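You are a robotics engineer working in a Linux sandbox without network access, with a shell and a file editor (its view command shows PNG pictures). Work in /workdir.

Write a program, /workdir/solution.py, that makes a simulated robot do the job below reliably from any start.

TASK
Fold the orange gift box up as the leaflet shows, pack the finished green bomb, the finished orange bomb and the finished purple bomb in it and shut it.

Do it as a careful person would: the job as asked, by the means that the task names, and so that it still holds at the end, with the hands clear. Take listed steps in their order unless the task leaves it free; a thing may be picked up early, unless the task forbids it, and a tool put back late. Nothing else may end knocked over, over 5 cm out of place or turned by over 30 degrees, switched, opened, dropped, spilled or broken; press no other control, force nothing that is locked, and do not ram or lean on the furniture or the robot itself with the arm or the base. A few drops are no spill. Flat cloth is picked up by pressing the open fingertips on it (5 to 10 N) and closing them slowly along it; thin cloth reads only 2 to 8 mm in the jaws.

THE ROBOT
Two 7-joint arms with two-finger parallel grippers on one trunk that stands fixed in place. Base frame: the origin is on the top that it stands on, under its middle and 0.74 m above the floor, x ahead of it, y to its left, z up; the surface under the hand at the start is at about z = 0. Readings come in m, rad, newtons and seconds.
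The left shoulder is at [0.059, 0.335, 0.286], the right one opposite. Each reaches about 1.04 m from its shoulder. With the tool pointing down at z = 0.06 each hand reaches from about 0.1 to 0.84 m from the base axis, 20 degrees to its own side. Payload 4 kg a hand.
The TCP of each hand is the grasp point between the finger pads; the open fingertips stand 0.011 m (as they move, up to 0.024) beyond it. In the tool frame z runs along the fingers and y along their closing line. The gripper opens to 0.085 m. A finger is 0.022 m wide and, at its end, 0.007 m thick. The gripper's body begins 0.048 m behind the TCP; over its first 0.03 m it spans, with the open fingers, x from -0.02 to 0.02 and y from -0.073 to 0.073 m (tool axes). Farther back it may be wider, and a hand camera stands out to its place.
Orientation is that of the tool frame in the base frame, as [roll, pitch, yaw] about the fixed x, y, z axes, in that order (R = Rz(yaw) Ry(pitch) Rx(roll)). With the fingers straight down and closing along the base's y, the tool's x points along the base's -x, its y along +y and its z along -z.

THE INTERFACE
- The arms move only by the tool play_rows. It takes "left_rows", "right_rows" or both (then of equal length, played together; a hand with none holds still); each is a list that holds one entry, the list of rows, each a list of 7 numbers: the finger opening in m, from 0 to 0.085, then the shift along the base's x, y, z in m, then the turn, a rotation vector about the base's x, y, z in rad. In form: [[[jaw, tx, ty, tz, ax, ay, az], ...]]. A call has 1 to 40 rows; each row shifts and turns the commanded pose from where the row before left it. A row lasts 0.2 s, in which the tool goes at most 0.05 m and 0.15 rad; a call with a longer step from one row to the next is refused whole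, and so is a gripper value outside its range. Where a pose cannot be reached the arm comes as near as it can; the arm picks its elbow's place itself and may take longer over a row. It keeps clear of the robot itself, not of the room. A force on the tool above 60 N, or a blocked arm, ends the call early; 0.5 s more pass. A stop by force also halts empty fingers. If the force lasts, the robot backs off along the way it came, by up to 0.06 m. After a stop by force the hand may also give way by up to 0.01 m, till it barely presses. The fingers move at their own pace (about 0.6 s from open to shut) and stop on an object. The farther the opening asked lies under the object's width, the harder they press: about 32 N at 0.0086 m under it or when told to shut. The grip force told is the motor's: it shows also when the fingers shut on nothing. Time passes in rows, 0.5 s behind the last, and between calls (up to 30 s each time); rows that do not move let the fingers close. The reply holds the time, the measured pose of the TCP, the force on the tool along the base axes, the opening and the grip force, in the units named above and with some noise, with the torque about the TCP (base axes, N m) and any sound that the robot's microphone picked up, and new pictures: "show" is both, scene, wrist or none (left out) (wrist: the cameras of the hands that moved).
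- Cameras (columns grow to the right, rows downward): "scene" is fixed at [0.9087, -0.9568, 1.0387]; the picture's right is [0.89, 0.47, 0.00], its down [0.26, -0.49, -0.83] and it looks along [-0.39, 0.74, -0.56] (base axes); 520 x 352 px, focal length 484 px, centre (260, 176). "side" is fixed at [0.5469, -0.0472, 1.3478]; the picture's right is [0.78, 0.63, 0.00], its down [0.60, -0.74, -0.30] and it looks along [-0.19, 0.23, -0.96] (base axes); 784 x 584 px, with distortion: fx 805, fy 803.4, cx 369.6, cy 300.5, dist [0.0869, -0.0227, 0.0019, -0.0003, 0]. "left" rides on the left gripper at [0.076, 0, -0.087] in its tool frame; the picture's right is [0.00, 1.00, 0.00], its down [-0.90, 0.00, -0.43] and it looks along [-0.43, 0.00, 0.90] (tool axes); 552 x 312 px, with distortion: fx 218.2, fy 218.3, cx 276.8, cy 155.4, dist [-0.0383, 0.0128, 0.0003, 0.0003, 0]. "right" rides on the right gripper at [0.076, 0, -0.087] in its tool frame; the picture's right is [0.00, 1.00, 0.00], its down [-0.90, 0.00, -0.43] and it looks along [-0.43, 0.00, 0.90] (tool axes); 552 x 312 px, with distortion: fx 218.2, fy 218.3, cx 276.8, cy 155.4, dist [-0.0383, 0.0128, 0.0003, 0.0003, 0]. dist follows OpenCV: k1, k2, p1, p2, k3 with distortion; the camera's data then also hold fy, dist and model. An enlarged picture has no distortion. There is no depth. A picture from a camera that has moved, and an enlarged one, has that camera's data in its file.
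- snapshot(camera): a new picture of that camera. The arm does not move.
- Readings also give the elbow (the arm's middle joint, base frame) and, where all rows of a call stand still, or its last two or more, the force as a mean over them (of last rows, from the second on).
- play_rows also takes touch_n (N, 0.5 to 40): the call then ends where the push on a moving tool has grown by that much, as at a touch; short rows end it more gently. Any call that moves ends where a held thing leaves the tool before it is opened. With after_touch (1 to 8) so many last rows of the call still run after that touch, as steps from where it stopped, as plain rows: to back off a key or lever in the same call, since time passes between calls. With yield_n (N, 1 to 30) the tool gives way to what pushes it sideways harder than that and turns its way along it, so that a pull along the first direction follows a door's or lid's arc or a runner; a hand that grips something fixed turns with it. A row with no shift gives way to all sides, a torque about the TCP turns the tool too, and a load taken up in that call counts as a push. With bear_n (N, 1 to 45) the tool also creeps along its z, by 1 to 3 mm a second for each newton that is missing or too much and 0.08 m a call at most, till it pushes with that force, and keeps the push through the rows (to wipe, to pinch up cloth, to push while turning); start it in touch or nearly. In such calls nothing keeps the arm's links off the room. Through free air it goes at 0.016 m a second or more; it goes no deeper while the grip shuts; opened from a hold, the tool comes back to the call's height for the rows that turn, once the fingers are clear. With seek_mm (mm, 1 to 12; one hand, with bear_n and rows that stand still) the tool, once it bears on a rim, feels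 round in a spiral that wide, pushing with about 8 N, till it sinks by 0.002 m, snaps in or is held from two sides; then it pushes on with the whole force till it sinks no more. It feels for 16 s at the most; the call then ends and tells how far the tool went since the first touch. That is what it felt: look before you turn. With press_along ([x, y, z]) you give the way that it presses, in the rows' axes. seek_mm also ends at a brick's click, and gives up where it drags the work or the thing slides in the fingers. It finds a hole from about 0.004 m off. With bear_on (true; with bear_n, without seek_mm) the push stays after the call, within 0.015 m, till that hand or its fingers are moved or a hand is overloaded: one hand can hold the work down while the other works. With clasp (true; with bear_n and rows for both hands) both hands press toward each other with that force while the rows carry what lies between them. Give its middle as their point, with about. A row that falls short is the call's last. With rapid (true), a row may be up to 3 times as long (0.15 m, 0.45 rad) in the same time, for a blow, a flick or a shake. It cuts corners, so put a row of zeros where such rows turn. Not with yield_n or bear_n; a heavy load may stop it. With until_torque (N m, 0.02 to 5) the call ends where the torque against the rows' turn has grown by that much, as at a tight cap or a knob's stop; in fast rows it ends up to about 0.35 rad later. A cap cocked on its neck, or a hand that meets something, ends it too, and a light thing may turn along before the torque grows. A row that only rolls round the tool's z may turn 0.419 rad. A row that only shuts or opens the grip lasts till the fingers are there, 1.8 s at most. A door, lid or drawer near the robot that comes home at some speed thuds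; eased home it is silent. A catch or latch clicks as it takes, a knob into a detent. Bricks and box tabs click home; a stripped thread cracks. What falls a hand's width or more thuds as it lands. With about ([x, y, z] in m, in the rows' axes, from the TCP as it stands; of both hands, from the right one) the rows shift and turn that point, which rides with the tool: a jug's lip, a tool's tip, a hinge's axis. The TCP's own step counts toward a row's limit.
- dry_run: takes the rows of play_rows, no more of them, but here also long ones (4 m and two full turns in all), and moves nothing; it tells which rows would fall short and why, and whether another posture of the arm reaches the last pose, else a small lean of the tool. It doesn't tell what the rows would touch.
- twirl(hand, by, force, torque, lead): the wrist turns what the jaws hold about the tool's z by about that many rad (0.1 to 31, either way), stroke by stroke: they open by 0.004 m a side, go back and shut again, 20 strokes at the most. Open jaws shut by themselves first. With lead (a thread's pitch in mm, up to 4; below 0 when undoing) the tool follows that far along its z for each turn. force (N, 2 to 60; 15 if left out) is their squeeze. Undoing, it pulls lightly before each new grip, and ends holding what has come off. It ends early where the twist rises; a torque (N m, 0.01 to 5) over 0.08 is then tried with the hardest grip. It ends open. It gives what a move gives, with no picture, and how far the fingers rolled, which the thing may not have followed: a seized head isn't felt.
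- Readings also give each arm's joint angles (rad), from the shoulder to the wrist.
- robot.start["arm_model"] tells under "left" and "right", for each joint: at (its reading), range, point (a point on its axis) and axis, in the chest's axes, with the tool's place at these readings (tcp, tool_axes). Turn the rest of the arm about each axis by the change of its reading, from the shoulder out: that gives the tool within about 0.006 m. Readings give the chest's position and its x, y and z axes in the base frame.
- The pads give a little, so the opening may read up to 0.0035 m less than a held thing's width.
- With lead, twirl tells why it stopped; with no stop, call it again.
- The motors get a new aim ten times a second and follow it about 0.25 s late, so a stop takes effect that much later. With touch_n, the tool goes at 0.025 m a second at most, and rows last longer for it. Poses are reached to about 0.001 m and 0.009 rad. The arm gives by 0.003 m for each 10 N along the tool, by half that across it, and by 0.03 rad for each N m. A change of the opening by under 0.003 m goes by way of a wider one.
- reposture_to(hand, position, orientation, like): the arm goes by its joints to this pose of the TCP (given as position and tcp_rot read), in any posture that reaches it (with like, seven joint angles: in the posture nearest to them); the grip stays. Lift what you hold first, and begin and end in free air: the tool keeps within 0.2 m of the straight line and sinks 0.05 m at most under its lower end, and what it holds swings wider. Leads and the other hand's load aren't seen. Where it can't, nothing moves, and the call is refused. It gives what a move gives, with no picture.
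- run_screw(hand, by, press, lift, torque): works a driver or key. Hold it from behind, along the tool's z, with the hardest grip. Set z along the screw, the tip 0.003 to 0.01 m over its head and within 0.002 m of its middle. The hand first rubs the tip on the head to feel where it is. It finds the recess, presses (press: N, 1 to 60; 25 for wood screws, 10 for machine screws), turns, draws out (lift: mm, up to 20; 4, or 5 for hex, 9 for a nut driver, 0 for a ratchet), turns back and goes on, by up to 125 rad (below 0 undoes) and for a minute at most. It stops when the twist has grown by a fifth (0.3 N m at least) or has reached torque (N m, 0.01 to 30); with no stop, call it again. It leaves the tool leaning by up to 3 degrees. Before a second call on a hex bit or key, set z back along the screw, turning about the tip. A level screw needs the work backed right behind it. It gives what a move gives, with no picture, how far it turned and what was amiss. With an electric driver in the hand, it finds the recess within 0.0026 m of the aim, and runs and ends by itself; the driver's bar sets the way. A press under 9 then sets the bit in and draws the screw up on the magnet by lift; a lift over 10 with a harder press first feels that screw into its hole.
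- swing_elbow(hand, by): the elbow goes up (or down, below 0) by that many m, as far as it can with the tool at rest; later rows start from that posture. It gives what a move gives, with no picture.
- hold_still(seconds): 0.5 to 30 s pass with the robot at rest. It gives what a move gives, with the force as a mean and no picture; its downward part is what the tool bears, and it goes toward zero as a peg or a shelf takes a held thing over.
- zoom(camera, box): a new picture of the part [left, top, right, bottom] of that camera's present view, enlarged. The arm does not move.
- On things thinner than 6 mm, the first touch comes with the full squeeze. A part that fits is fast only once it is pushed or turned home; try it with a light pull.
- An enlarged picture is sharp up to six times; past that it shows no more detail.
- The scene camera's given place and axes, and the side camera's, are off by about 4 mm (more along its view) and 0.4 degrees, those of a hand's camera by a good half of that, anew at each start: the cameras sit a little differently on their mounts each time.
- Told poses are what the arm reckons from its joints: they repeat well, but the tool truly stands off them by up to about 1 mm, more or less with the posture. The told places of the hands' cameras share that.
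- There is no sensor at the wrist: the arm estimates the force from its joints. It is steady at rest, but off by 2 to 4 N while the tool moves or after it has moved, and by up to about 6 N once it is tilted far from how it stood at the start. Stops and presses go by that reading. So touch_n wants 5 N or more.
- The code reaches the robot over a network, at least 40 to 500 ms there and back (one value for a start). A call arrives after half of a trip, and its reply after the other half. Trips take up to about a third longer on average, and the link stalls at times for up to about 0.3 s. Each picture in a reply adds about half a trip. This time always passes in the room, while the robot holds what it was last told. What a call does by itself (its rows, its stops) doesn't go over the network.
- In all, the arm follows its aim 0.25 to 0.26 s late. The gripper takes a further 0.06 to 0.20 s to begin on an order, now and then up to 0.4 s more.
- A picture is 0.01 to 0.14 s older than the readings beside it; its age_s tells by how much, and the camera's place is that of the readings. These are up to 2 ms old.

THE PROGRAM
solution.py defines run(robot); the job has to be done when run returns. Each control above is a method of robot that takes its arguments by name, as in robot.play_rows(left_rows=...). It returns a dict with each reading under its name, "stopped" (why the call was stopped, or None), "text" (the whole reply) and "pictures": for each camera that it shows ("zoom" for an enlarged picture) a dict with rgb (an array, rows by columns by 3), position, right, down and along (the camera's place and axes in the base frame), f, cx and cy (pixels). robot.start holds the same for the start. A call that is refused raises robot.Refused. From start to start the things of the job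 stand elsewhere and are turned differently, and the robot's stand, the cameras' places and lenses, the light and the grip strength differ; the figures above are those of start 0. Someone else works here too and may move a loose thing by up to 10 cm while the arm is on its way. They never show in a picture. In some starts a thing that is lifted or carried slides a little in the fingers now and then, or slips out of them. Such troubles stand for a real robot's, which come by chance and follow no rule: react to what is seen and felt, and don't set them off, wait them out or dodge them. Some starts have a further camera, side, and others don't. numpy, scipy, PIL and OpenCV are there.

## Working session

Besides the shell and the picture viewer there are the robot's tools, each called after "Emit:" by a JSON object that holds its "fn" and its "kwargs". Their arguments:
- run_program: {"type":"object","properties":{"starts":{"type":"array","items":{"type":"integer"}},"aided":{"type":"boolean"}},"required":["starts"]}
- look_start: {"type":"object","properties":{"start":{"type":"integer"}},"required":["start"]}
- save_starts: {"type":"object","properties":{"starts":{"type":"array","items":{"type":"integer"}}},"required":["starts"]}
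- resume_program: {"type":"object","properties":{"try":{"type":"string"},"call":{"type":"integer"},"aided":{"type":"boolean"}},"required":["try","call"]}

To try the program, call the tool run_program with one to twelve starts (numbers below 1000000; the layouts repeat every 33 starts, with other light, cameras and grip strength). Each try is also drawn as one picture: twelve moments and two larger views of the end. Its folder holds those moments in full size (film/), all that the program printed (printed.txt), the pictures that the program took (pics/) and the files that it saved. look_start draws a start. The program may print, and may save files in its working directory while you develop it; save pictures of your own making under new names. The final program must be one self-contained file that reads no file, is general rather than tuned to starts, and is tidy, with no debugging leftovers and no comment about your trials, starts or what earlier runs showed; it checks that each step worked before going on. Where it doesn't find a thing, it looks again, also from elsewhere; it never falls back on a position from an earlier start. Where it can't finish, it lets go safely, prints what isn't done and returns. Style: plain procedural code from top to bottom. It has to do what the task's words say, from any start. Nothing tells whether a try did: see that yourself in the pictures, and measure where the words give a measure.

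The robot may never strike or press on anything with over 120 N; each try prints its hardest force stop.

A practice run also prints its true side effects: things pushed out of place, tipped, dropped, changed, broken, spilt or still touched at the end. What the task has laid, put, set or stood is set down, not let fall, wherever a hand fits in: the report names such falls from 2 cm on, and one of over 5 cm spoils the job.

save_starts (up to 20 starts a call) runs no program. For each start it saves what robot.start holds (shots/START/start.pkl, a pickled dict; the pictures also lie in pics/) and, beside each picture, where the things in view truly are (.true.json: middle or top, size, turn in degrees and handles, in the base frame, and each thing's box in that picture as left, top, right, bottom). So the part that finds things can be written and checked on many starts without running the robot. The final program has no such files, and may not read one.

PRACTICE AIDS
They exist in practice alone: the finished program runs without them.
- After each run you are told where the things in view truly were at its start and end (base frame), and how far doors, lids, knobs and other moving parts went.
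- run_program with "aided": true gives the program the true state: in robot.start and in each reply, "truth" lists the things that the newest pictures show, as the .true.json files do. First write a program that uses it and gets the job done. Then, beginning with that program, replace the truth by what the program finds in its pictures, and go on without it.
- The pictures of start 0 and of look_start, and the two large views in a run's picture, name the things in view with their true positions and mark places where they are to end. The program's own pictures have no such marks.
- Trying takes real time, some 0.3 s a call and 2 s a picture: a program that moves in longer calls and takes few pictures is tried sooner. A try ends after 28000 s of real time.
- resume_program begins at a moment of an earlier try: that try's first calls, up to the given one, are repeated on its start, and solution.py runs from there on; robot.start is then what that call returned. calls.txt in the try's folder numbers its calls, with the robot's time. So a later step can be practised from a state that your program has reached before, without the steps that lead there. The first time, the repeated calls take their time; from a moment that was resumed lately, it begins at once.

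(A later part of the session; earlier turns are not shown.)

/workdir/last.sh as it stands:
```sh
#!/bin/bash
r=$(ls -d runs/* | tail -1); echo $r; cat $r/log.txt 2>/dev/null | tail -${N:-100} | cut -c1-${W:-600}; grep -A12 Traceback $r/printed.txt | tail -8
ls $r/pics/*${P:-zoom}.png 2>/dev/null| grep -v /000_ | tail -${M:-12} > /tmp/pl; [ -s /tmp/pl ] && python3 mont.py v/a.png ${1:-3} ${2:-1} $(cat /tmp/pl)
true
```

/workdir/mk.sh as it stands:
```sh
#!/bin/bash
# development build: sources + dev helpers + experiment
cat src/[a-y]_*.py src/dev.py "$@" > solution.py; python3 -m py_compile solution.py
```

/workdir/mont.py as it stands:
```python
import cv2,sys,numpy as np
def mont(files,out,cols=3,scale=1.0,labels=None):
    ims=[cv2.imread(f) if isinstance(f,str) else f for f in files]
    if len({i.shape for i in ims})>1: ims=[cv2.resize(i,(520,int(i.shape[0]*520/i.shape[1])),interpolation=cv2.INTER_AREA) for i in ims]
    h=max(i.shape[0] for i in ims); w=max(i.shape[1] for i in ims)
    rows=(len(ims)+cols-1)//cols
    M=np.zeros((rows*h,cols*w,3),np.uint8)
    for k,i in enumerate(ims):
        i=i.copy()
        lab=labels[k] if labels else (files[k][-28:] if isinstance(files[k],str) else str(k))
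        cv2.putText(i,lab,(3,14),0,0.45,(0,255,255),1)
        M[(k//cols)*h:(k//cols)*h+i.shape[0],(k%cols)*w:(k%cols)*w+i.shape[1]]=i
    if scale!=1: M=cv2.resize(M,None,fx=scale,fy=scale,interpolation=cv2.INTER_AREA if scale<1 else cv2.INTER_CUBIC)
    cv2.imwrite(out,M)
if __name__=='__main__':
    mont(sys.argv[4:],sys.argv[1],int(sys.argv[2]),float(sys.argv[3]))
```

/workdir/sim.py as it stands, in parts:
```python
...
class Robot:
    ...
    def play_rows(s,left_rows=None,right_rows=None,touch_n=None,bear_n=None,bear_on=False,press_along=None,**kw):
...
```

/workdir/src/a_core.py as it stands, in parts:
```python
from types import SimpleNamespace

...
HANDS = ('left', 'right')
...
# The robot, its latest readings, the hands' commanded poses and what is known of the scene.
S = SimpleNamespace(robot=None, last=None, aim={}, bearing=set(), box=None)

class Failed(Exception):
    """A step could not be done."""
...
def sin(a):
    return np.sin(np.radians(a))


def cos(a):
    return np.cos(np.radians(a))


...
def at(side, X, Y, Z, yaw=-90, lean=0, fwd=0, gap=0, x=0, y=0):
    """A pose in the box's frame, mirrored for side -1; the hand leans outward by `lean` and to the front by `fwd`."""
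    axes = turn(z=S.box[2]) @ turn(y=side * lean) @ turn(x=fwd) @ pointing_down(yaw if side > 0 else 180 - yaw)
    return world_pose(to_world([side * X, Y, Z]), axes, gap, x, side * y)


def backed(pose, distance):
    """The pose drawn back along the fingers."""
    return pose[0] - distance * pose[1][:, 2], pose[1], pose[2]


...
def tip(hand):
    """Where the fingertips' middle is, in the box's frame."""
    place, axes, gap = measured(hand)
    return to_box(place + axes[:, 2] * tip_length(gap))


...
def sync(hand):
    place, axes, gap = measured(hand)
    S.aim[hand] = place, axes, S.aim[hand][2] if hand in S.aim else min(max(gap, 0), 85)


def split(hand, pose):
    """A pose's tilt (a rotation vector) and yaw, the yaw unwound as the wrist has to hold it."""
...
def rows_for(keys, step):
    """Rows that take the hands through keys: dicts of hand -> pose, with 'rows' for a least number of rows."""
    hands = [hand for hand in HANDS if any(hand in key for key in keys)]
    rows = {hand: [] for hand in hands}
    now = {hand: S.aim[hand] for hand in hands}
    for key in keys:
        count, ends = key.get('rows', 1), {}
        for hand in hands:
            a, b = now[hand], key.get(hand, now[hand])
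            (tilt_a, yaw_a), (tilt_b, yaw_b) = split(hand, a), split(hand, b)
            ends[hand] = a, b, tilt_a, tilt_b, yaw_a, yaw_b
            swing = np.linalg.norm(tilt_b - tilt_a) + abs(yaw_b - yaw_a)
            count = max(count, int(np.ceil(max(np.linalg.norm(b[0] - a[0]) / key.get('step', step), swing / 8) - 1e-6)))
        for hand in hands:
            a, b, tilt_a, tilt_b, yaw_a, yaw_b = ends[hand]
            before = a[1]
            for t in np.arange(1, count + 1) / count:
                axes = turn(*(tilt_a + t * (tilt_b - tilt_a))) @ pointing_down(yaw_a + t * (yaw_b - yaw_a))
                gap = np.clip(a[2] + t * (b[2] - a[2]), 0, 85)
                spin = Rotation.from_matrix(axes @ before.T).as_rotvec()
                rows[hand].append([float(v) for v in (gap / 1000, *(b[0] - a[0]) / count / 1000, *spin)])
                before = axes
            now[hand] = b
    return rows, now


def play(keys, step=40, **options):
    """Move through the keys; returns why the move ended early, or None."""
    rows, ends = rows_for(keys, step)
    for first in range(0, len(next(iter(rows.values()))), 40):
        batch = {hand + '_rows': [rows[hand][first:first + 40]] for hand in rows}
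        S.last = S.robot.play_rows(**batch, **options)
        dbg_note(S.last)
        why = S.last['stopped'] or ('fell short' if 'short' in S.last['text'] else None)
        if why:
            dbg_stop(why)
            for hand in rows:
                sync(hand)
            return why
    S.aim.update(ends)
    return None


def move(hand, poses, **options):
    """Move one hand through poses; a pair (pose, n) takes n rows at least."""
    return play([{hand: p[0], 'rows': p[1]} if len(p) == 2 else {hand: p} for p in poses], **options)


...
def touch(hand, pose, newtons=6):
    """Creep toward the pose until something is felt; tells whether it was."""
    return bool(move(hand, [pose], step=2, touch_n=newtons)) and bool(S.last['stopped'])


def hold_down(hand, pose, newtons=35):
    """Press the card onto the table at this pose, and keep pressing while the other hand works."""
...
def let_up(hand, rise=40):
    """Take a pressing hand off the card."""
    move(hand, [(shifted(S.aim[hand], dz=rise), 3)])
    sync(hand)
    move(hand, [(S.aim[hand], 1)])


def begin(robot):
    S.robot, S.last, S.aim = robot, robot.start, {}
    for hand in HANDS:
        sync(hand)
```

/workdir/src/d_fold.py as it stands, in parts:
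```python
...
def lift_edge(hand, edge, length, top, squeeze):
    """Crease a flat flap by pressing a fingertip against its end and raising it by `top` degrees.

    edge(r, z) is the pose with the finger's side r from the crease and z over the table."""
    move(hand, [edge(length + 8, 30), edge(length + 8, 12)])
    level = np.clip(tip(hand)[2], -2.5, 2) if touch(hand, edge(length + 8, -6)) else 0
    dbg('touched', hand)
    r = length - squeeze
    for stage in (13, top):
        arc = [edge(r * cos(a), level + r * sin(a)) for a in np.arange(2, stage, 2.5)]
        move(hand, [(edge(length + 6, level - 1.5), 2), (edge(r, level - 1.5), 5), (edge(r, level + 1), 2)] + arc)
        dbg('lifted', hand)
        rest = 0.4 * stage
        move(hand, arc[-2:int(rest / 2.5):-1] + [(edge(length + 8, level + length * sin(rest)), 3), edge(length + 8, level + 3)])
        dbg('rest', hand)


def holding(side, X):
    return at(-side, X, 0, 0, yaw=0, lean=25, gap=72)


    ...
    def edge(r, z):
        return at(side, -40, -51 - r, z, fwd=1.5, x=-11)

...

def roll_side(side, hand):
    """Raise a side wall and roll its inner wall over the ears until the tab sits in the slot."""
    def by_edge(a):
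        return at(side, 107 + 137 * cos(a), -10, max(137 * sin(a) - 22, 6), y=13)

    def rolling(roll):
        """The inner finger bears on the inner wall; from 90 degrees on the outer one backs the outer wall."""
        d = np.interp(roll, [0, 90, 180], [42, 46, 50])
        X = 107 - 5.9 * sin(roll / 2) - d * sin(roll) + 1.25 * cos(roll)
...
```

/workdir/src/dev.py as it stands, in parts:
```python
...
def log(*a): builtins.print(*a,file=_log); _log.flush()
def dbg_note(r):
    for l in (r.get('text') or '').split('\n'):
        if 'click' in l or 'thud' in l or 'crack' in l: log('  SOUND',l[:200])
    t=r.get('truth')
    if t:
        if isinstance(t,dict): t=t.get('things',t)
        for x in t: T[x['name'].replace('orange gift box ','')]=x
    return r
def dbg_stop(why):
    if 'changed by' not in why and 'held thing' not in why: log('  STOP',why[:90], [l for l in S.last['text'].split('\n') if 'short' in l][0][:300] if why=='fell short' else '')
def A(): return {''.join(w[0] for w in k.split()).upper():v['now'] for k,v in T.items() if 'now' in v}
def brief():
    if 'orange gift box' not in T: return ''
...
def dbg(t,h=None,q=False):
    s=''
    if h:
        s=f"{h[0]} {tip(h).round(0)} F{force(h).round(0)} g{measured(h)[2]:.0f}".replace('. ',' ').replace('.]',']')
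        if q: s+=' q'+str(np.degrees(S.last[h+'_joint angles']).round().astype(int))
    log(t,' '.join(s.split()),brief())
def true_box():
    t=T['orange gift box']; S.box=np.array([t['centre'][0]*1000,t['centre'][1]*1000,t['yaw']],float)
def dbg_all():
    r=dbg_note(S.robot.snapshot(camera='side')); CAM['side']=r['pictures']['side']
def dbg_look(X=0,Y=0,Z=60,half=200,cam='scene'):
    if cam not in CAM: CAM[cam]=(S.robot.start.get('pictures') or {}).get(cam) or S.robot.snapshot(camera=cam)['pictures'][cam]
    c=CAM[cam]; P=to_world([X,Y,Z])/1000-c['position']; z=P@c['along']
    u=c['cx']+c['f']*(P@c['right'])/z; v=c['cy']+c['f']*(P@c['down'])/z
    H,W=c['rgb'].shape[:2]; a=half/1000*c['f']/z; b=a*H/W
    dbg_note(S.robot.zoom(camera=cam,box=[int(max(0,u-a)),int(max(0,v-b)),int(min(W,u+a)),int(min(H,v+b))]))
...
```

```bash
cd /workdir && python3 - <<'E'
s=open('src/d_fold.py').read()
a=s.index("    for stage in (13, top):"); b=s.index("def holding")
s=s[:a]+"""    for stage, rest in ((14, 4), (top, 0.35 * top)):
        arc = [edge(r * cos(a), level + r * sin(a)) for a in np.arange(2, stage + 1, 2)]
        move(hand, [(edge(length + 6, level - 1.5), 2), (edge(r, level - 1.5), 5), (edge(r, level + 1), 2)] + arc + [(arc[-1], 8)])
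        dbg('lifted', hand)
        move(hand, arc[-2:int(rest / 2) - 2:-1] + [(edge(length + 8, level + r * sin(rest)), 6), edge(length + 8, level + 3)])
        dbg('rest', hand)


"""+s[b:]
s=s.replace("def roll_side",'''def square_walls(side, hand):
    """Push the front and back walls upright, which lowers the ears' top edges."""
    def pose(X, Y, Z):
        return at(side, X, Y, Z, lean=50, fwd=12)

    move(hand, [pose(150, -50, 50), pose(135, -95, 50), pose(92, -85, 50), (pose(92, -60, 50), 6), (pose(92, -60, 50), 10), (pose(92, -85, 50), 5),
                pose(150, -85, 60), pose(190, 0, 125), pose(190, 110, 125), pose(140, 110, 125), (pose(140, 53, 125), 12), (pose(140, 53, 125), 10)])
    dbg('square', hand)
    move(hand, [(pose(140, 85, 125), 8), pose(195, 85, 125), pose(220, -10, 110)])
    dbg('squared', hand)


def roll_side''')
open('src/d_fold.py','w').write(s)
E
cat > t3.py <<'E'
def inside(side,hand,X,gap,lean,Y=3):
    p=at(-side,X,Y,0,lean=lean,fwd=16,gap=gap); move(hand,[backed(p,100 if tip(hand)[2]>60 else 20)]); hold_down(hand,p,42); dbg('hold',hand); dbg_all(); true_box()
def run(robot):
    begin(robot); dbg_note(robot.start); L,R=HANDS; S.box=np.array([346,-188,91.]); dbg_all(); true_box(); S.aim[L]=S.aim[L][:2]+(66,); S.aim[R]=S.aim[R][:2]+(0,)
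    square_walls(-1,R); dbg_look(0,0,50,150)
    let_up(L,25); inside(-1,L,36,16,4); dbg_look(-150,0,50,150,'side')
    roll_side(-1,R); dbg_all(); dbg('end'); dbg_look(0,0,50,150)
    let_up(L,16); move(L,[backed(S.aim[L],90),at(1,200,-30,120,fwd=10)]); inside(1,R,36,16,4); dbg_look(150,0,50,150)
    roll_side(1,L); dbg_all(); dbg('end'); 
    let_up(R,16); move(R,[backed(S.aim[R],90)]); play([{L:at(1,200,-80,200),R:at(-1,200,-80,200)}]); dbg_all(); dbg('end'); dbg_look(0,0,80,170); dbg_look(0,0,50,150,'side')
E
./mk.sh t3.py
```

```text
(no output)
```

Emit:
{"fn": "resume_program", "kwargs": {"try": "030_start7", "call": 67, "aided": true}}

```text
start 7: the program ran to its end; ended at 358 s after 63 calls; force stops 0; side effects: none; picture: runs/032_start7/film.png
truly, at the start (base frame, m): orange gift box middle [0.344, -0.185, 0.001], turned 91.0 degrees; finished green bomb middle [0.198, 0.213, 0.038], turned -178.0 degrees; orange gift box inside top [0.34, -0.185, 0.003], turned 91.0 degrees; finished orange bomb middle [0.185, 0.124, 0.038], turned 160.0 degrees; finished purple bomb middle [0.173, 0.035, 0.038], turned 177.0 degrees; orange gift box front wall middle [0.429, -0.184, 0.001], turned to 0.0 degrees (shut 90.0, open 0.0); orange gift box left front ear middle [0.429, -0.311, 0.001], turned to -0.0 degrees (shut 90.0, open 0.0); orange gift box left outer wall middle [0.346, -0.327, 0.001], turned to -0.0 degrees (shut 90.0, open 0.0); orange gift box back wall middle [0.258, -0.187, 0.001], turned to -0.0 degrees (shut 90.0, open 0.0); orange gift box right front ear middle [0.426, -0.057, 0.001], turned to -0.0 degrees (shut 90.0, open 0.0); orange gift box left wall top middle [0.346, -0.364, 0.001], turned to -0.0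 degrees (shut 90.0, open 0.0); orange gift box left back ear middle [0.262, -0.313, 0.001], turned to 0.0 degrees (shut 90.0, open 0.0); orange gift box right outer wall middle [0.342, -0.044, 0.001], turned to -0.0 degrees (shut 90.0, open 0.0); orange gift box right inner wall middle [0.341, 0.029, 0.001], turned to -0.0 degrees (shut 90.0, open 0.0); orange gift box left inner wall middle [0.347, -0.4, 0.001], turned to -0.0 degrees (shut 90.0, open 0.0); orange gift box right wall top middle [0.341, -0.007, 0.001], turned to -0.0 degrees (shut 90.0, open 0.0)
truly, at the end (base frame, m): orange gift box middle [0.348, -0.191, 0.001], turned 91.0 degrees; finished green bomb middle [0.198, 0.213, 0.038], turned -178.0 degrees; orange gift box inside top [0.344, -0.191, 0.003], turned 91.0 degrees; finished orange bomb middle [0.185, 0.124, 0.038], turned 160.0 degrees; finished purple bomb middle [0.173, 0.035, 0.038], turned 177.0 degrees; orange gift box left inner wall middle [0.351, -0.324, 0.076], turned to 39.2 degrees (shut 90.0, open 0.0); orange gift box right inner wall middle [0.345, -0.069, 0.078], turned to 39.6 degrees (shut 90.0, open 0.0); orange gift box right lid wing middle [0.294, -0.069, 0.119], turned to -0.3 degrees (shut 90.0, open 0.0); orange gift box left lid wing middle [0.3, -0.315, 0.119], turned to 1.3 degrees (shut 90.0, open 0.0); orange gift box right wall top middle [0.344, -0.04, 0.057], turned to 55.7 degrees (shut 90.0, open 0.0); orange gift box left wall top middle [0.352, -0.348, 0.05], turned to 55.7 degrees (shut 90.0, open 0.0); orange gift box right front ear middle [0.374, -0.086, 0.034], turned to 89.4 degrees (shut 90.0, open 0.0); orange gift box left front ear middle [0.378, -0.295, 0.034], turned to 89.2 degrees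 (shut 90.0, open 0.0); orange gift box right outer wall middle [0.345, -0.062, 0.028], turned to 49.8 degrees (shut 90.0, open 0.0); orange gift box left outer wall middle [0.351, -0.323, 0.024], turned to 42.0 degrees (shut 90.0, open 0.0); orange gift box right back ear middle [0.317, -0.087, 0.034], turned to 89.4 degrees (shut 90.0, open 0.0)
truly, parts that move: orange gift box front wall turns from 90 (shut) to 0 (open) degrees: 0 at the start, 0 to 152.6 on the way, 90.8 at the end; orange gift box left front ear turns from 90 (shut) to 0 (open) degrees: -0 at the start, -37.9 to 159.6 on the way, 89.2 at the end; orange gift box left outer wall turns from 90 (shut) to 0 (open) degrees: -0 at the start, -0 to 90.4 on the way, 42 at the end; orange gift box back wall turns from 90 (shut) to 0 (open) degrees: -0 at the start, -0 to 150 on the way, 89.5 at the end; orange gift box right front ear turns from 90 (shut) to 0 (open) degrees: -0 at the start, -37.9 to 158 on the way, 89.4 at the end; orange gift box left wall top turns from 90 (shut) to 0 (open) degrees: -0 at the start, -1.9 to 100.4 on the way, 55.7 at the end; orange gift box left back ear turns from 90 (shut) to 0 (open) degrees: 0 at the start, -27.6 to 158.5 on the way, 89.3 at the end; orange gift box right outer wall turns from 90 (shut) to 0 (open) degrees: -0 at the start, -0 to 90.4 on the way, 49.8 at the end
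```

```bash
cd /workdir && M=2 ./last.sh 2 1 | grep -v "^touched\|^creased" | sed 's/[LR][BF]E=[89].//g;s/TF=-2//'
```

```text
runs/032_start7
square r [-140 55 126] F[1 1 2] g0 [347 -190 91] BW=93 FW=92   LLW=5  
squared r [-221 -9 110] F[1 1 4] g0 [347 -190 91] BW=90 FW=92    
hold l [35 1 6] F[11 7 43] g19 [346 -189 91] BW=90 FW=92    
lifted r [-251 -23 34] F[-6 -1 1] g0 [346 -190 91] BW=90 FW=92   LIW=15 LWT=14  
rest r [-268 -22 3] F[ 1 -1 1] g0 [346 -190 91] BW=90 FW=92   LIW=3  
lifted r [-212 -23 97] F[-3 -1 -1] g0 [347 -190 91] BW=90 FW=92   LIW=18 LOW=30 LWT=18  
rest r [-268 -22 3] F[-0 -0 -0] g0 [347 -191 91] BW=90 FW=92   LIW=7 LOW=12 LWT=6  
edge r [-125 -11 115] F[-2 -0 0] g0 [347 -191 91] BW=90 FW=92   LIW=11 LOW=79 LWT=11  
roll r [-93 -10 66] F[-1 1 2] g76 [347 -191 91] BW=90 FW=92   LIW=17 LOW=90 LWT=61  
roll r [-85 -11 44] F[ 0 -0 4] g51 [347 -191 91] BW=90 FW=91   LIW=16 LOW=90 LWT=98  
roll r [-94 -10 28] F[-0 0 4] g34 [347 -191 91] BW=90 FW=91   LIW=45 LOW=90 LWT=100  
roll r [-101 -11 24] F[ 6 1 11] g21 [347 -191 91] BW=90 FW=91   LIW=66 LOW=89 LWT=98  
pinch r [-101 -11 24] F[ 8 2 14] g20 [347 -191 91] BW=90 FW=91   LIW=67 LOW=89 LWT=97  
off r [-105 -10 110] F[ 0 1 -1] g26 [347 -192 91] BW=90 FW=91   LIW=39 LOW=50 LWT=56  
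end  [347 -192 91] BW=90 FW=91   LIW=39 LOW=50 LWT=56  
hold r [-40 1 4] F[-6 7 43] g20 [347 -192 91] BW=90 FW=91   LIW=39 LOW=42 LWT=56  
lifted l [251 -21 33] F[ 6 -1 3] g0 [348 -192 91] BW=90 FW=91   LIW=39 LOW=42 LWT=56   RIW=14 RWT=14
rest l [268 -21 4] F[-1 2 2] g0 [348 -192 91] BW=90 FW=91   LIW=39 LOW=42 LWT=56  
lifted l [212 -21 97] F[1 2 3] g0 [348 -191 91] BW=90 FW=91   LIW=39 LOW=42 LWT=56   RIW=12 RWT=18
rest l [269 -20 3] F[-1 1 2] g0 [348 -191 91] BW=90 FW=91   LIW=39 LOW=42 LWT=56   ROW=13 RWT=6
edge l [125 -9 114] F[ 2 -0 2] g0 [348 -191 91] BW=90 FW=91   LIW=39 LOW=42 LWT=56   RIW=6 ROW=80 RWT=12
roll l [ 93 -10 66] F[3 1 4] g77 [349 -191 91] BW=90 FW=91   LIW=39 LOW=42 LWT=56   RIW=10 ROW=90 RWT=68
roll l [85 -9 43] F[0 1 4] g50 [349 -191 91] BW=90 FW=91   LIW=39 LOW=42 LWT=56   RIW=15 ROW=90 RWT=101
roll l [92 -9 29] F[-0 -1 5] g33 [349 -191 91] BW=90 FW=91   LIW=39 LOW=42 LWT=56   RIW=46 ROW=90 RWT=100
roll l [99 -9 25] F[-6 1 9] g20 [349 -191 91] BW=90 FW=91   LIW=39 LOW=42 LWT=56   RIW=68 ROW=89 RWT=96
pinch l [100 -9 25] F[-3 3 12] g20 [349 -191 91] BW=90 FW=91   LIW=39 LOW=42 LWT=56   RIW=70 ROW=89 RWT=95
off l [105 -9 110] F[1 1 1] g26 [349 -190 91] BW=90 FW=91   LIW=39 LOW=42 LWT=56   RIW=40 ROW=89 RWT=56
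end  [349 -190 91] BW=90 FW=91   LIW=39 LOW=42 LWT=56   RIW=40 ROW=89 RWT=56
end  [348 -191 91] BW=90 FW=91   LIW=39 LOW=42 LWT=56   RIW=40 ROW=50 RWT=56
```

View /workdir/v/a.png

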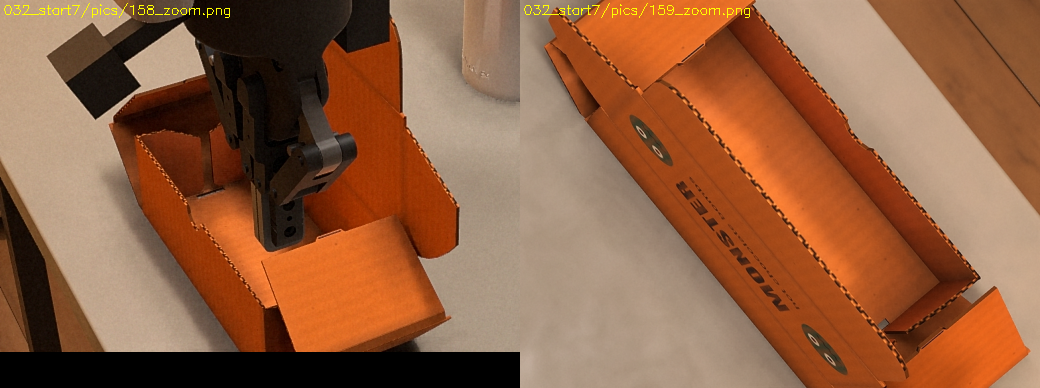

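```bash
cd /workdir && python3 - <<'E'
s=open('src/d_fold.py').read()
a=s.index("def roll_side")
s=s[:a]+'''def raise_side(side, hand):
    """Stand a side flap up and leave the fingertip behind its upper end."""
    move(hand, [at(side, 240, -25, 110, 180)])
    lift_edge(hand, lambda r, z: at(side, 107 + r, -22, z, 180, lean=-1.5, x=11), 141.5, 46, 7)
    move(hand, [at(side, 280, -20, 50, -135), at(side, 272, -10, 10)])
    dbg('creased', hand)
    move(hand, [at(side, 107 + 137 * cos(a), -10, max(137 * sin(a) - 22, 6), y=13) for a in range(8, 89, 4)])
    dbg('edge', hand)


def roll_side(side, hand):
    """Roll a raised side flap's inner wall over the ears until its tab sits in the slot."""
    def rolling(roll):
        """The inner finger bears on the inner wall; from 90 degrees on the outer one backs the outer wall."""
        d = np.interp(roll, [0, 90, 150, 180], [42, 44, 44, 35])
        X = 107 - 5.9 * sin(roll / 2) - d * sin(roll) + 1.25 * cos(roll)
        Z = 69.75 + 5.9 * cos(roll / 2) + d * cos(roll) + 1.25 * sin(roll)
        lean = np.interp(roll, [0, 30, 80, 145, 175], [0, 0, 28, 8, 0])
        corner = np.interp(roll + lean, [0, 45, 70, 90, 110], [13, 11, 7, 4, 0])
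        gap = np.interp(roll, [0, 40, 80], [0, 70, 76]) if roll <= 80 else (108.5 + np.interp(roll, [80, 120], [10, 0]) - X) / cos(lean)
        return at(side, X, -10, Z, lean=lean, gap=gap, y=gap / 2 + corner)

    for rolls in (range(10, 81, 10), range(90, 121, 10), range(130, 151, 5), range(155, 166, 5), range(170, 181, 5)):
        move(hand, [rolling(a) for a in rolls])
        dbg('roll', hand)
    move(hand, [(at(side, 104, -10, 35, gap=5), 5)])
    dbg('pinch', hand)
    move(hand, [(at(side, 104, -10, 26, gap=5), 5)])
    dbg('down', hand)
    move(hand, [(at(side, 104, -10, 17, gap=5), 5)])
    dbg('down', hand)
    move(hand, [(at(side, 104, -10, 26, gap=26), 3), at(side, 104, -10, 110, gap=26)])
    dbg('off', hand)
'''
open('src/d_fold.py','w').write(s)
E
sed -n 68,95p runs/032_start7/calls.txt | tr '\n' ';' | sed 's/play_rows//g'
cat > t3.py <<'E'
def inside(side,hand,X,gap,lean,Y=3):
    p=at(-side,X,Y,0,lean=lean,fwd=16,gap=gap); move(hand,[backed(p,100 if tip(hand)[2]>60 else 20)]); hold_down(hand,p,42); dbg('hold',hand); dbg_all(); true_box()
def run(robot):
    begin(robot); dbg_note(robot.start); L,R=HANDS; S.box=np.array([346,-188,91.]); dbg_all(); true_box(); S.aim[L]=S.aim[L][:2]+(16,); S.aim[R]=S.aim[R][:2]+(0,)
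    dbg_look(-150,0,50,150,'side'); dbg('start',R)
    roll_side(-1,R); dbg_all(); dbg('end'); dbg_look(0,0,50,150)
    let_up(L,16); move(L,[backed(S.aim[L],90),at(1,200,-30,120,fwd=10)]); inside(1,R,36,16,4); dbg_look(150,0,50,150)
    raise_side(1,L); roll_side(1,L); dbg_all(); dbg('end'); 
    let_up(R,16); move(R,[backed(S.aim[R],90)]); play([{L:at(1,200,-80,200),R:at(-1,200,-80,200)}]); dbg_all(); dbg('end'); dbg_look(0,0,80,170); dbg_look(0,0,50,150,'side')
E
./mk.sh t3.py
```

```text
68 219.2 s snapshot;69 228.5 s ;70 233.1 s ;71 236.2 s ;72 236.3 s snapshot;73 236.4 s zoom;74 237.6 s ;75 238.3 s ;76 239.3 s ;77 240.1 s ;78 242.3 s ;79 244.1 s ;80 244.1 s snapshot;81 244.2 s zoom;82 248.2 s ;83 249.6 s ;84 251.8 s ;85 257.2 s ;86 260.1 s ;87 268.7 s ;88 273.7 s ;89 276.6 s ;90 281.4 s ;91 284.1 s ;92 285.5 s ;93 287.1 s ;94 288.8 s ;95 290.4 s ;
```

Emit:
{"fn": "resume_program", "kwargs": {"try": "032_start7", "call": 90, "aided": true}}

```text
start 7: the program ran to its end; ended at 364 s after 49 calls; force stops 2, the hardest at 82 N; side effects: none; picture: runs/033_start7/film.png
truly, at the start (base frame, m): orange gift box middle [0.344, -0.185, 0.001], turned 91.0 degrees; finished green bomb middle [0.198, 0.213, 0.038], turned -178.0 degrees; orange gift box inside top [0.34, -0.185, 0.003], turned 91.0 degrees; finished orange bomb middle [0.185, 0.124, 0.038], turned 160.0 degrees; finished purple bomb middle [0.173, 0.035, 0.038], turned 177.0 degrees; orange gift box front wall middle [0.429, -0.184, 0.001], turned to 0.0 degrees (shut 90.0, open 0.0); orange gift box left front ear middle [0.429, -0.311, 0.001], turned to -0.0 degrees (shut 90.0, open 0.0); orange gift box left outer wall middle [0.346, -0.327, 0.001], turned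 to -0.0 degrees (shut 90.0, open 0.0); orange gift box back wall middle [0.258, -0.187, 0.001], turned to -0.0 degrees (shut 90.0, open 0.0); orange gift box right front ear middle [0.426, -0.057, 0.001], turned to -0.0 degrees (shut 90.0, open 0.0); orange gift box left wall top middle [0.346, -0.364, 0.001], turned to -0.0 degrees (shut 90.0, open 0.0); orange gift box left back ear middle [0.262, -0.313, 0.001], turned to 0.0 degrees (shut 90.0, open 0.0); orange gift box right outer wall middle [0.342, -0.044, 0.001], turned to -0.0 degrees (shut 90.0, open 0.0); orange gift box right inner wall middle [0.341, 0.029, 0.001], turned to -0.0 degrees (shut 90.0, open 0.0); orange gift box left inner wall middle [0.347, -0.4, 0.001], turned to -0.0 degrees (shut 90.0, open 0.0); orange gift box right wall top middle [0.341, -0.007, 0.001], turned to -0.0 degrees (shut 90.0, open 0.0)
truly, at the end (base frame, m): orange gift box middle [0.364, -0.211, 0.001], turned 94.0 degrees; finished green bomb middle [0.198, 0.213, 0.038], turned -178.0 degrees; orange gift box inside top [0.36, -0.211, 0.003], turned 94.0 degrees; finished orange bomb middle [0.185, 0.124, 0.038], turned 160.0 degrees; finished purple bomb middle [0.173, 0.035, 0.038], turned 177.0 degrees; orange gift box left lid wing middle [0.324, -0.337, 0.117], turned to 1.2 degrees (shut 90.0, open 0.0); orange gift box left wall top middle [0.371, -0.315, 0.07], turned to 80.8 degrees (shut 90.0, open 0.0); orange gift box right lid wing middle [0.306, -0.092, 0.117], turned to 1.1 degrees (shut 90.0, open 0.0); orange gift box tuck flap middle [0.335, -0.213, 0.195], turned to 0.3 degrees (shut 90.0, open 0.0); orange gift box left front ear middle [0.404, -0.313, 0.037], turned to 89.6 degrees (shut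 90.0, open 0.0); orange gift box left outer wall middle [0.371, -0.318, 0.036], turned to 89.6 degrees (shut 90.0, open 0.0); orange gift box left inner wall middle [0.371, -0.312, 0.037], turned to 98.5 degrees (shut 90.0, open 0.0); orange gift box right front ear middle [0.393, -0.091, 0.036], turned to 55.0 degrees (shut 90.0, open 0.0); orange gift box left back ear middle [0.337, -0.317, 0.037], turned to 89.9 degrees (shut 90.0, open 0.0); orange gift box right inner wall middle [0.348, 0.003, 0.001], turned to 0.1 degrees (shut 90.0, open 0.0); orange gift box right wall top middle [0.351, -0.033, 0.001], turned to -0.0 degrees (shut 90.0, open 0.0)
truly, parts that move: orange gift box front wall turns from 90 (shut) to 0 (open) degrees: 0 at the start, 0 to 91.8 on the way, 82.1 at the end; orange gift box left front ear turns from 90 (shut) to 0 (open) degrees: -0 at the start, -0 to 94.3 on the way, 89.6 at the end; orange gift box left outer wall turns from 90 (shut) to 0 (open) degrees: -0 at the start, -0 to 90.3 on the way, 89.6 at the end; orange gift box back wall turns from 90 (shut) to 0 (open) degrees: -0 at the start, -0 to 92.6 on the way, 81.1 at the end; orange gift box right front ear turns from 90 (shut) to 0 (open) degrees: -0 at the start, -0 to 92.6 on the way, 55 at the end; orange gift box left wall top turns from 90 (shut) to 0 (open) degrees: -0 at the start, -1.1 to 99.2 on the way, 80.8 at the end; orange gift box left back ear turns from 90 (shut) to 0 (open) degrees: 0 at the start, 0 to 92.6 on the way, 89.9 at the end; orange gift box right outer wall turns from 90 (shut) to 0 (open) degrees: -0 at the start, -0 to 0.9 on the way, 0.1 at the end
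```

```bash
cd /workdir && M=2 ./last.sh 2 1 | grep -v "^touched\|^creased\|^rest\|^lifted" | sed 's/[LR][BF]E=[89].//g;s/TF=-2//'
```

```text
runs/033_start7
start r [-123 -10 114] F[-2 -0 0] g0 [347 -191 91] BW=90 FW=92   LIW=11 LOW=79 LWT=11  
roll r [-95 -9 65] F[-1 -0 3] g76 [347 -191 91] BW=90 FW=92   LIW=18 LOW=89 LWT=61  
roll r [-87 -10 45] F[ 1 -0 1] g48 [347 -191 91] BW=90 FW=91   LIW=16 LOW=90 LWT=98  
roll r [-93 -10 32] F[ 0 -0 2] g30 [347 -191 91] BW=90 FW=91   LIW=48 LOW=90 LWT=99  
roll r [-99 -9 32] F[ 1 0 -1] g20 [347 -191 91] BW=90 FW=91   LIW=63 LOW=90 LWT=99  
roll r [-104 -10 34] F[ 3 1 -2] g15 [348 -193 91] BW=90 FW=91   LIW=87 LOW=89 LWT=82  
pinch r [-106 -10 35] F[-4 1 -1] g8 [348 -193 91] BW=90 FW=91   LIW=103 LOW=90 LWT=77  
  SOUND heard: click
down r [-106 -11 29] F[-5 2 9] g8 [348 -193 91] BW=90 FW=91   LIW=96 LOW=90 LWT=85  
down r [-106 -11 20] F[-6 1 9] g8 [348 -193 91] BW=90 FW=91   LIW=93 LOW=90 LWT=87  
off r [-104 -10 110] F[ 0 -1 -0] g26 [348 -193 91] BW=90 FW=91   LIW=92 LOW=90 LWT=87  
end  [348 -193 91] BW=90 FW=91   LIW=92 LOW=90 LWT=87  
  STOP stopped in row 3 (right hand): the force on the tool passed its limit at 82 N (the reading 
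hold r [-41 -19 47] F[-9 3 40] g16 [347 -193 91] BW=90 FW=91   LIW=92 LOW=90 LWT=87  
  STOP stopped in row 2 (right hand): the force on the tool passed its limit at 60 N (the reading 
edge l [124 -10 114] F[0 1 1] g0 [363 -175 92] BW=89 FW=91   LIW=92 LOW=90 LWT=87 RBE=70 RFE=62
roll l [ 95 -10 69] F[ 4 -0 14] g76 [363 -177 92 t1] BW=90 FW=91   LIW=92 LOW=90 LWT=87  RFE=62
roll l [ 85 -12 54] F[ 6 0 19] g47 [366 -197 94] BW=90 FW=91   LIW=92 LOW=90 LWT=87  RFE=63
roll l [ 92 -11 45] F[ 5 2 22] g31 [366 -204 94 t6] BW=84 FW=91 L=22   LIW=92 LOW=90 LWT=87  RFE=54 RLW=4
roll l [ 98 -12 40] F[ 4 -1 15] g19 [362 -209 92 t15] BW=82 FW=90 L=41   LIW=93 LOW=90 LWT=86  RFE=38 RLW=5
roll l [102 -11 40] F[ 0 -1 14] g9 [362 -211 92 t16] BW=82 FW=89 L=42   LIW=93 LOW=90 LWT=86  RFE=39 RLW=6
pinch l [103 -11 40] F[ 3 2 13] g6 [361 -211 92 t16] BW=82 FW=88 L=42   LIW=93 LOW=90 LWT=86  RFE=41 RLW=5
down l [101 -13 38] F[ 3 -1 27] g5 [359 -213 91 t14] BW=82 FW=88 L=41   LIW=93 LOW=90 LWT=86  RFE=42 RLW=4
down l [ 99 -15 36] F[ 3 -2 36] g6 [358 -214 90 t13] BW=81 FW=88 L=41   LIW=96 LOW=90 LWT=84  RFE=41 RLW=3
off l [104 -10 109] F[2 1 2] g26 [364 -211 94] BW=81 FW=82 L=23   LIW=98 LOW=90 LWT=81  RFE=55
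end  [364 -211 94] BW=81 FW=82 L=23   LIW=98 LOW=90 LWT=81  RFE=55
end  [364 -211 94] BW=81 FW=82 L=23   LIW=98 LOW=90 LWT=81  RFE=55
```

View /workdir/v/a.png

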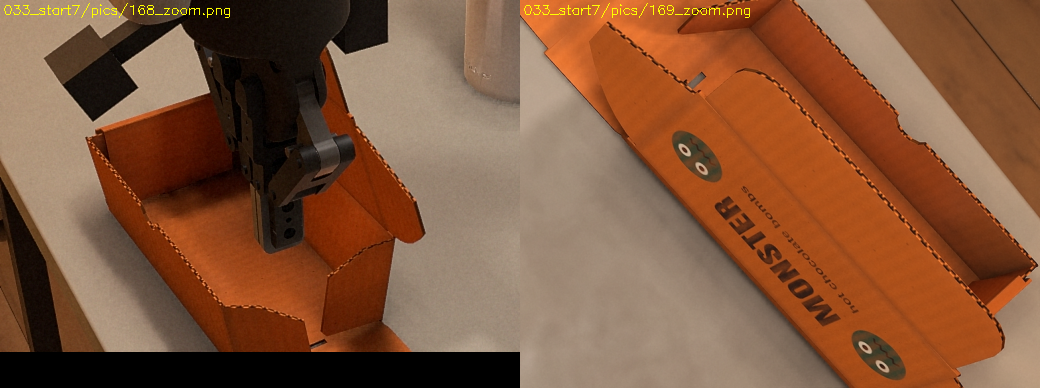

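```bash
cd /workdir && ls runs/033_start7/film runs/033_start7/pics | tr '\n' ' '; sed -n 92,140p runs/033_start7/calls.txt | tr '\n' ';' | sed 's/play_rows//g'; python3 mont.py v/a.png 3 0.8 $(ls runs/033_start7/pics/*zoom.png | tail -4 | head -2) $(ls runs/033_start7/pics/*side.png | tail -4 | head -1)
```

```text
runs/033_start7/film: 00_219s.png 01_233s.png 02_248s.png 03_248s.png 04_269s.png 05_284s.png 06_298s.png 07_318s.png 08_338s.png 09_338s.png 10_356s.png 11_364s.png  runs/033_start7/pics: 117_side.json 117_side.png 118_zoom.json 118_zoom.png 129_side.json 129_side.png 130_scene.json 130_scene.png 131_zoom.json 131_zoom.png 139_side.json 139_side.png 140_zoom.json 140_zoom.png 162_side.json 162_side.png 167_side.json 167_side.png 168_zoom.json 168_zoom.png 169_zoom.json 169_zoom.png 92 281.5 s zoom;93 284.3 s ;94 285.7 s ;95 287.2 s ;96 288.9 s ;97 290.7 s ;98 292.8 s ;99 294.4 s ;100 295.9 s ;101 297.7 s ;102 297.8 s snapshot;103 297.8 s snapshot;104 297.9 s zoom;105 299.1 s ;106 299.9 s ;107 300.8 s ;108 302.0 s ;109 303.3 s ;110 304.5 s ;111 306.3 s ;112 306.3 s snapshot;113 306.4 s zoom;114 307.4 s ;115 310.9 s ;116 312.9 s ;117 318.2 s ;118 321.2 s ;119 329.7 s ;120 334.9 s ;121 337.8 s ;122 342.6 s ;123 345.3 s ;124 346.7 s ;125 348.2 s ;126 349.4 s ;127 350.5 s ;128 352.5 s ;129 354.1 s ;130 355.6 s ;131 357.5 s ;132 357.6 s snapshot;133 359.2 s ;134 360.0 s ;135 361.2 s ;136 363.3 s ;137 363.3 s snapshot;138 363.4 s zoom;139 363.5 s zoom;
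```

View /workdir/v/a.png

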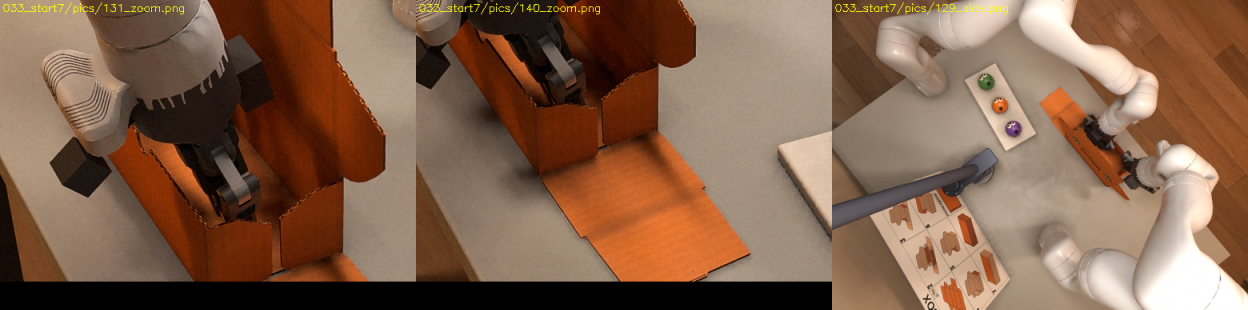

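```bash
cd /workdir && cat > t3.py <<'E'
def run(robot):
    begin(robot); dbg_note(robot.start); L,R=HANDS; S.box=np.array([346,-188,91.]); dbg_all(); true_box()
    dbg('start',R,1); dbg('start',L,1)
    p=at(-1,36,3,0,lean=4,fwd=16,gap=16); move(R,[backed(p,100)]); dbg('up',R,1)
    touch(R,backed(p,10),8); dbg('touch',R,1); log(S.last['text'][:900])
    dbg_look(-40,0,80,130); dbg_look(-40,0,80,130,'side'); robot.snapshot(camera='right'); robot.snapshot(camera='scene')
E
./mk.sh t3.py
```

```text
(no output)
```

Emit:
{"fn": "resume_program", "kwargs": {"try": "033_start7", "call": 107, "aided": true}}

```text
start 7: the program ran to its end; ended at 305 s after 8 calls; force stops 0; side effects: none; picture: runs/034_start7/film.png
truly, at the start (base frame, m): orange gift box middle [0.344, -0.185, 0.001], turned 91.0 degrees; finished green bomb middle [0.198, 0.213, 0.038], turned -178.0 degrees; orange gift box inside top [0.34, -0.185, 0.003], turned 91.0 degrees; finished orange bomb middle [0.185, 0.124, 0.038], turned 160.0 degrees; finished purple bomb middle [0.173, 0.035, 0.038], turned 177.0 degrees; orange gift box front wall middle [0.429, -0.184, 0.001], turned to 0.0 degrees (shut 90.0, open 0.0); orange gift box left front ear middle [0.429, -0.311, 0.001], turned to -0.0 degrees (shut 90.0, open 0.0); orange gift box left outer wall middle [0.346, -0.327, 0.001], turned to -0.0 degrees (shut 90.0, open 0.0); orange gift box back wall middle [0.258, -0.187, 0.001], turned to -0.0 degrees (shut 90.0, open 0.0); orange gift box right front ear middle [0.426, -0.057, 0.001], turned to -0.0 degrees (shut 90.0, open 0.0); orange gift box left wall top middle [0.346, -0.364, 0.001], turned to -0.0 degrees (shut 90.0, open 0.0); orange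 gift box left back ear middle [0.262, -0.313, 0.001], turned to 0.0 degrees (shut 90.0, open 0.0); orange gift box right outer wall middle [0.342, -0.044, 0.001], turned to -0.0 degrees (shut 90.0, open 0.0); orange gift box right inner wall middle [0.341, 0.029, 0.001], turned to -0.0 degrees (shut 90.0, open 0.0); orange gift box left inner wall middle [0.347, -0.4, 0.001], turned to -0.0 degrees (shut 90.0, open 0.0); orange gift box right wall top middle [0.341, -0.007, 0.001], turned to -0.0 degrees (shut 90.0, open 0.0)
truly, at the end (base frame, m): orange gift box middle [0.348, -0.192, 0.001], turned 91.0 degrees; finished green bomb middle [0.198, 0.213, 0.038], turned -178.0 degrees; orange gift box inside top [0.344, -0.193, 0.003], turned 91.0 degrees; finished orange bomb middle [0.185, 0.124, 0.038], turned 160.0 degrees; finished purple bomb middle [0.173, 0.035, 0.038], turned 177.0 degrees; orange gift box front wall middle [0.398, -0.192, 0.035], turned to 91.0 degrees (shut 90.0, open 0.0); orange gift box right front ear middle [0.374, -0.088, 0.034], turned to 91.5 degrees (shut 90.0, open 0.0); orange gift box right back ear middle [0.317, -0.09, 0.034], turned to 92.3 degrees (shut 90.0, open 0.0); orange gift box left wall top middle [0.35, -0.297, 0.07], turned to 87.2 degrees (shut 90.0, open 0.0); orange gift box back wall middle [0.297, -0.193, 0.036], turned to 90.0 degrees (shut 90.0, open 0.0); orange gift box lid middle [0.297, -0.193, 0.12], turned to 1.0 degrees (shut 90.0, open 0.0); orange gift box left inner wall middle [0.35, -0.294, 0.037], turned to 92.2 degrees (shut 90.0, open 0.0); orange gift box left front ear middle [0.378, -0.296, 0.034], turned to 89.8 degrees (shut 90.0, open 0.0); orange gift box left outer wall middle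 [0.35, -0.3, 0.036], turned to 89.6 degrees (shut 90.0, open 0.0); orange gift box right outer wall middle [0.345, -0.051, 0.001], turned to 0.1 degrees (shut 90.0, open 0.0); orange gift box left back ear middle [0.321, -0.297, 0.034], turned to 89.8 degrees (shut 90.0, open 0.0)
truly, parts that move: orange gift box front wall turns from 90 (shut) to 0 (open) degrees: 0 at the start, 0 to 91.5 on the way, 91 at the end; orange gift box left front ear turns from 90 (shut) to 0 (open) degrees: -0 at the start, -0 to 94.2 on the way, 89.8 at the end; orange gift box left outer wall turns from 90 (shut) to 0 (open) degrees: -0 at the start, -0 to 90.3 on the way, 89.6 at the end; orange gift box back wall turns from 90 (shut) to 0 (open) degrees: -0 at the start, -0 to 90.2 on the way, 90 at the end; orange gift box right front ear turns from 90 (shut) to 0 (open) degrees: -0 at the start, -0 to 91.5 on the way, 91.5 at the end; orange gift box left wall top turns from 90 (shut) to 0 (open) degrees: -0 at the start, -0 to 99.2 on the way, 87.2 at the end; orange gift box left back ear turns from 90 (shut) to 0 (open) degrees: 0 at the start, 0 to 92.5 on the way, 89.8 at the end; orange gift box right outer wall turns from 90 (shut) to 0 (open) degrees: -0 at the start, -0 to 0.1 on the way, 0.1 at the end
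```

```bash
cd /workdir && ./last.sh | sed 's/[LR][BF]E=[89].//g;s/TF=-2//'; python3 mont.py v/a.png 4 0.7 $(ls runs/034*/pics/*.png | tail -4)
```

```text
runs/034_start7
start r [-103 -9 109] F[-0 -0 -0] g26 q[ 1 16 -6 127 3 38 -9] [348 -192 91] BW=90 FW=91   LIW=92 LOW=90 LWT=87  
start l [40 -7 22] F[ 0 -1 6] g16 q[ 43 56 -15 72 -3 59 -51] [348 -192 91] BW=90 FW=91   LIW=92 LOW=90 LWT=87  
up r [-42 -24 96] F[-0 1 0] g16 q[ 4 30 -9 109 -3 56 -9] [348 -192 91] BW=90 FW=91   LIW=92 LOW=90 LWT=87  
touch r [-42 -19 79] F[-1 1 0] g16 q[ 4 31 -9 111 -3 53 -9] [348 -192 91] BW=90 FW=91   LIW=92 LOW=90 LWT=87  
clock: 304.9
left_position: [0.3567, -0.1485, 0.0407]
left_tcp_rot: [3.062, 0.272, -0.002]
left_contact_force: [-2.3, 0.7, 1.0]
left_moment: [-0.11, -0.18, -0.03]
left_finger_gap: 0.0161
left_grip_force: 0.0
left_joint angles: [0.738, 0.974, -0.265, 1.271, -0.052, 1.021, -0.881]
left_elbow: [0.3199, 0.1001, 0.524]
right_position: [0.3746, -0.235, 0.1019]
right_tcp_rot: [-3.068, 0.276, 0.037]
right_contact_force: [-0.9, -1.1, 0.2]
right_moment: [0.07, -0.2, -0.2]
right_finger_gap: 0.0157
right_grip_force: 0.0
right_joint angles: [0.07, 0.545, -0.159, 1.944, -0.049, 0.918, -0.155]
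right_elbow: [0.277, -0.32, 0.646]
right joints allow a turn about the tool's z of: [3.665, -0.698]
chest position: [0.0002, -0.0001, 0.2859]
chest axes: [[1.0, 0.0, 0.0], [0.0, 1.0, 0.0], [0.0, 0.0, 1.0]]
stopped in row 11 (right hand): the force on the tool changed by as much as was asked (hand on the other arm
```

View /workdir/v/a.png

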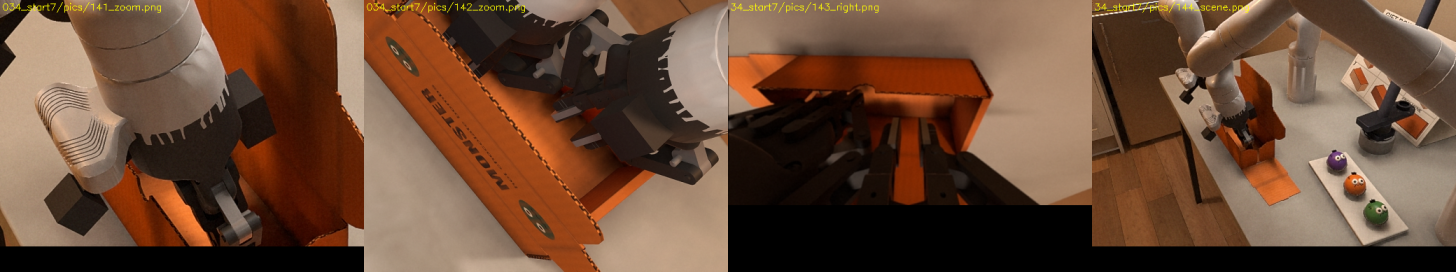

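```bash
cd /workdir
python3 - <<'E'
s=open('src/a_core.py').read()
s=s.replace("from types import","import re\nfrom types import")
s=s.replace("""    rows = {hand: [] for hand in hands}
    now =""","""    rows, owners = {hand: [] for hand in hands}, []
    now =""").replace("    for key in keys:\n        count, ends","    for index, key in enumerate(keys):\n        count, ends")
s=s.replace("""            now[hand] = b
    return rows, now""","""            now[hand] = b
        owners += [index] * count
    return rows, now, owners""")
a=s.index("def play("); b=s.index("def move(")
s=s[:a]+'''def play(keys, step=40, carrying=False, **options):
    """Move through the keys. Returns whether a touch (or the loss of what is carried) ended the move; fails on other stops."""
    rows, ends, owners = rows_for(keys, step)
    for first in range(0, len(owners), 40):
        S.last = S.robot.play_rows(**{hand + '_rows': [rows[hand][first:first + 40]] for hand in rows}, **options)
        dbg_note(S.last)
        S.clicked |= 'click' in S.last['text']
        why = S.last['stopped'] or ('a pose is out of reach' if 'short by' in S.last['text'] else None)
        if not why:
            continue
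        dbg_stop(why)
        for hand in rows:
            sync(hand)
        if 'held thing' in why and not carrying:
            row = re.search(r'row (\\d+)', why)
            done = owners[min(first + (int(row.group(1)) - 1 if row else 0), len(owners) - 1)]
            goals = {hand: pose for key in keys[:done + 1] for hand, pose in key.items() if hand in HANDS}
            return play([{**keys[done], **goals}] + keys[done + 1:], step, **options)
        if 'held thing' in why or 'changed by' in why:
            return True
        raise Failed(why)
    S.aim.update(ends)
    return False


'''+s[b:]
s=s.replace("return bool(move(hand, [pose], step=2, touch_n=newtons)) and bool(S.last['stopped'])","return move(hand, [pose], step=2, touch_n=newtons)").replace("bearing=set(), ","clicked=False, ")
open('src/a_core.py','w').write(s)
s=open('src/dev.py').read()
a=s.index("def dbg_stop"); b=s.index("def A()")
s=s[:a]+"""def dbg_stop(why):
    if 'changed by' not in why or 'other arm' in why: log('  STOP',why[:200], [l for l in S.last['text'].split('\\n') if 'short' in l][0][:300] if 'reach' in why else '')
"""+s[b:]
open('src/dev.py','w').write(s)
E
cat > t3.py <<'E'
def inside(side,hand,X,gap,lean,Y=3):
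    p=at(-side,X,Y,0,lean=lean,fwd=16,gap=gap); move(hand,[backed(p,100 if tip(hand)[2]>60 else 20)]); hold_down(hand,p,42); dbg('hold',hand); dbg_all(); true_box()
def run(robot):
    begin(robot); dbg_note(robot.start); L,R=HANDS; S.box=np.array([346,-188,91.]); dbg_all(); true_box(); S.aim[L]=S.aim[L][:2]+(16,)
    let_up(L,16); move(L,[backed(S.aim[L],90),at(1,200,-30,120,fwd=10)]); inside(1,R,36,16,4); dbg_look(150,0,50,150)
    raise_side(1,L); roll_side(1,L); dbg_all(); dbg('end'); 
    let_up(R,16); move(R,[backed(S.aim[R],90)]); play([{L:at(1,220,-80,200),R:at(-1,220,-80,200)}]); dbg_all(); dbg('end'); dbg_look(0,0,80,170); dbg_look(0,0,50,150,'side')
E
./mk.sh t3.py
```

```text
(no output)
```

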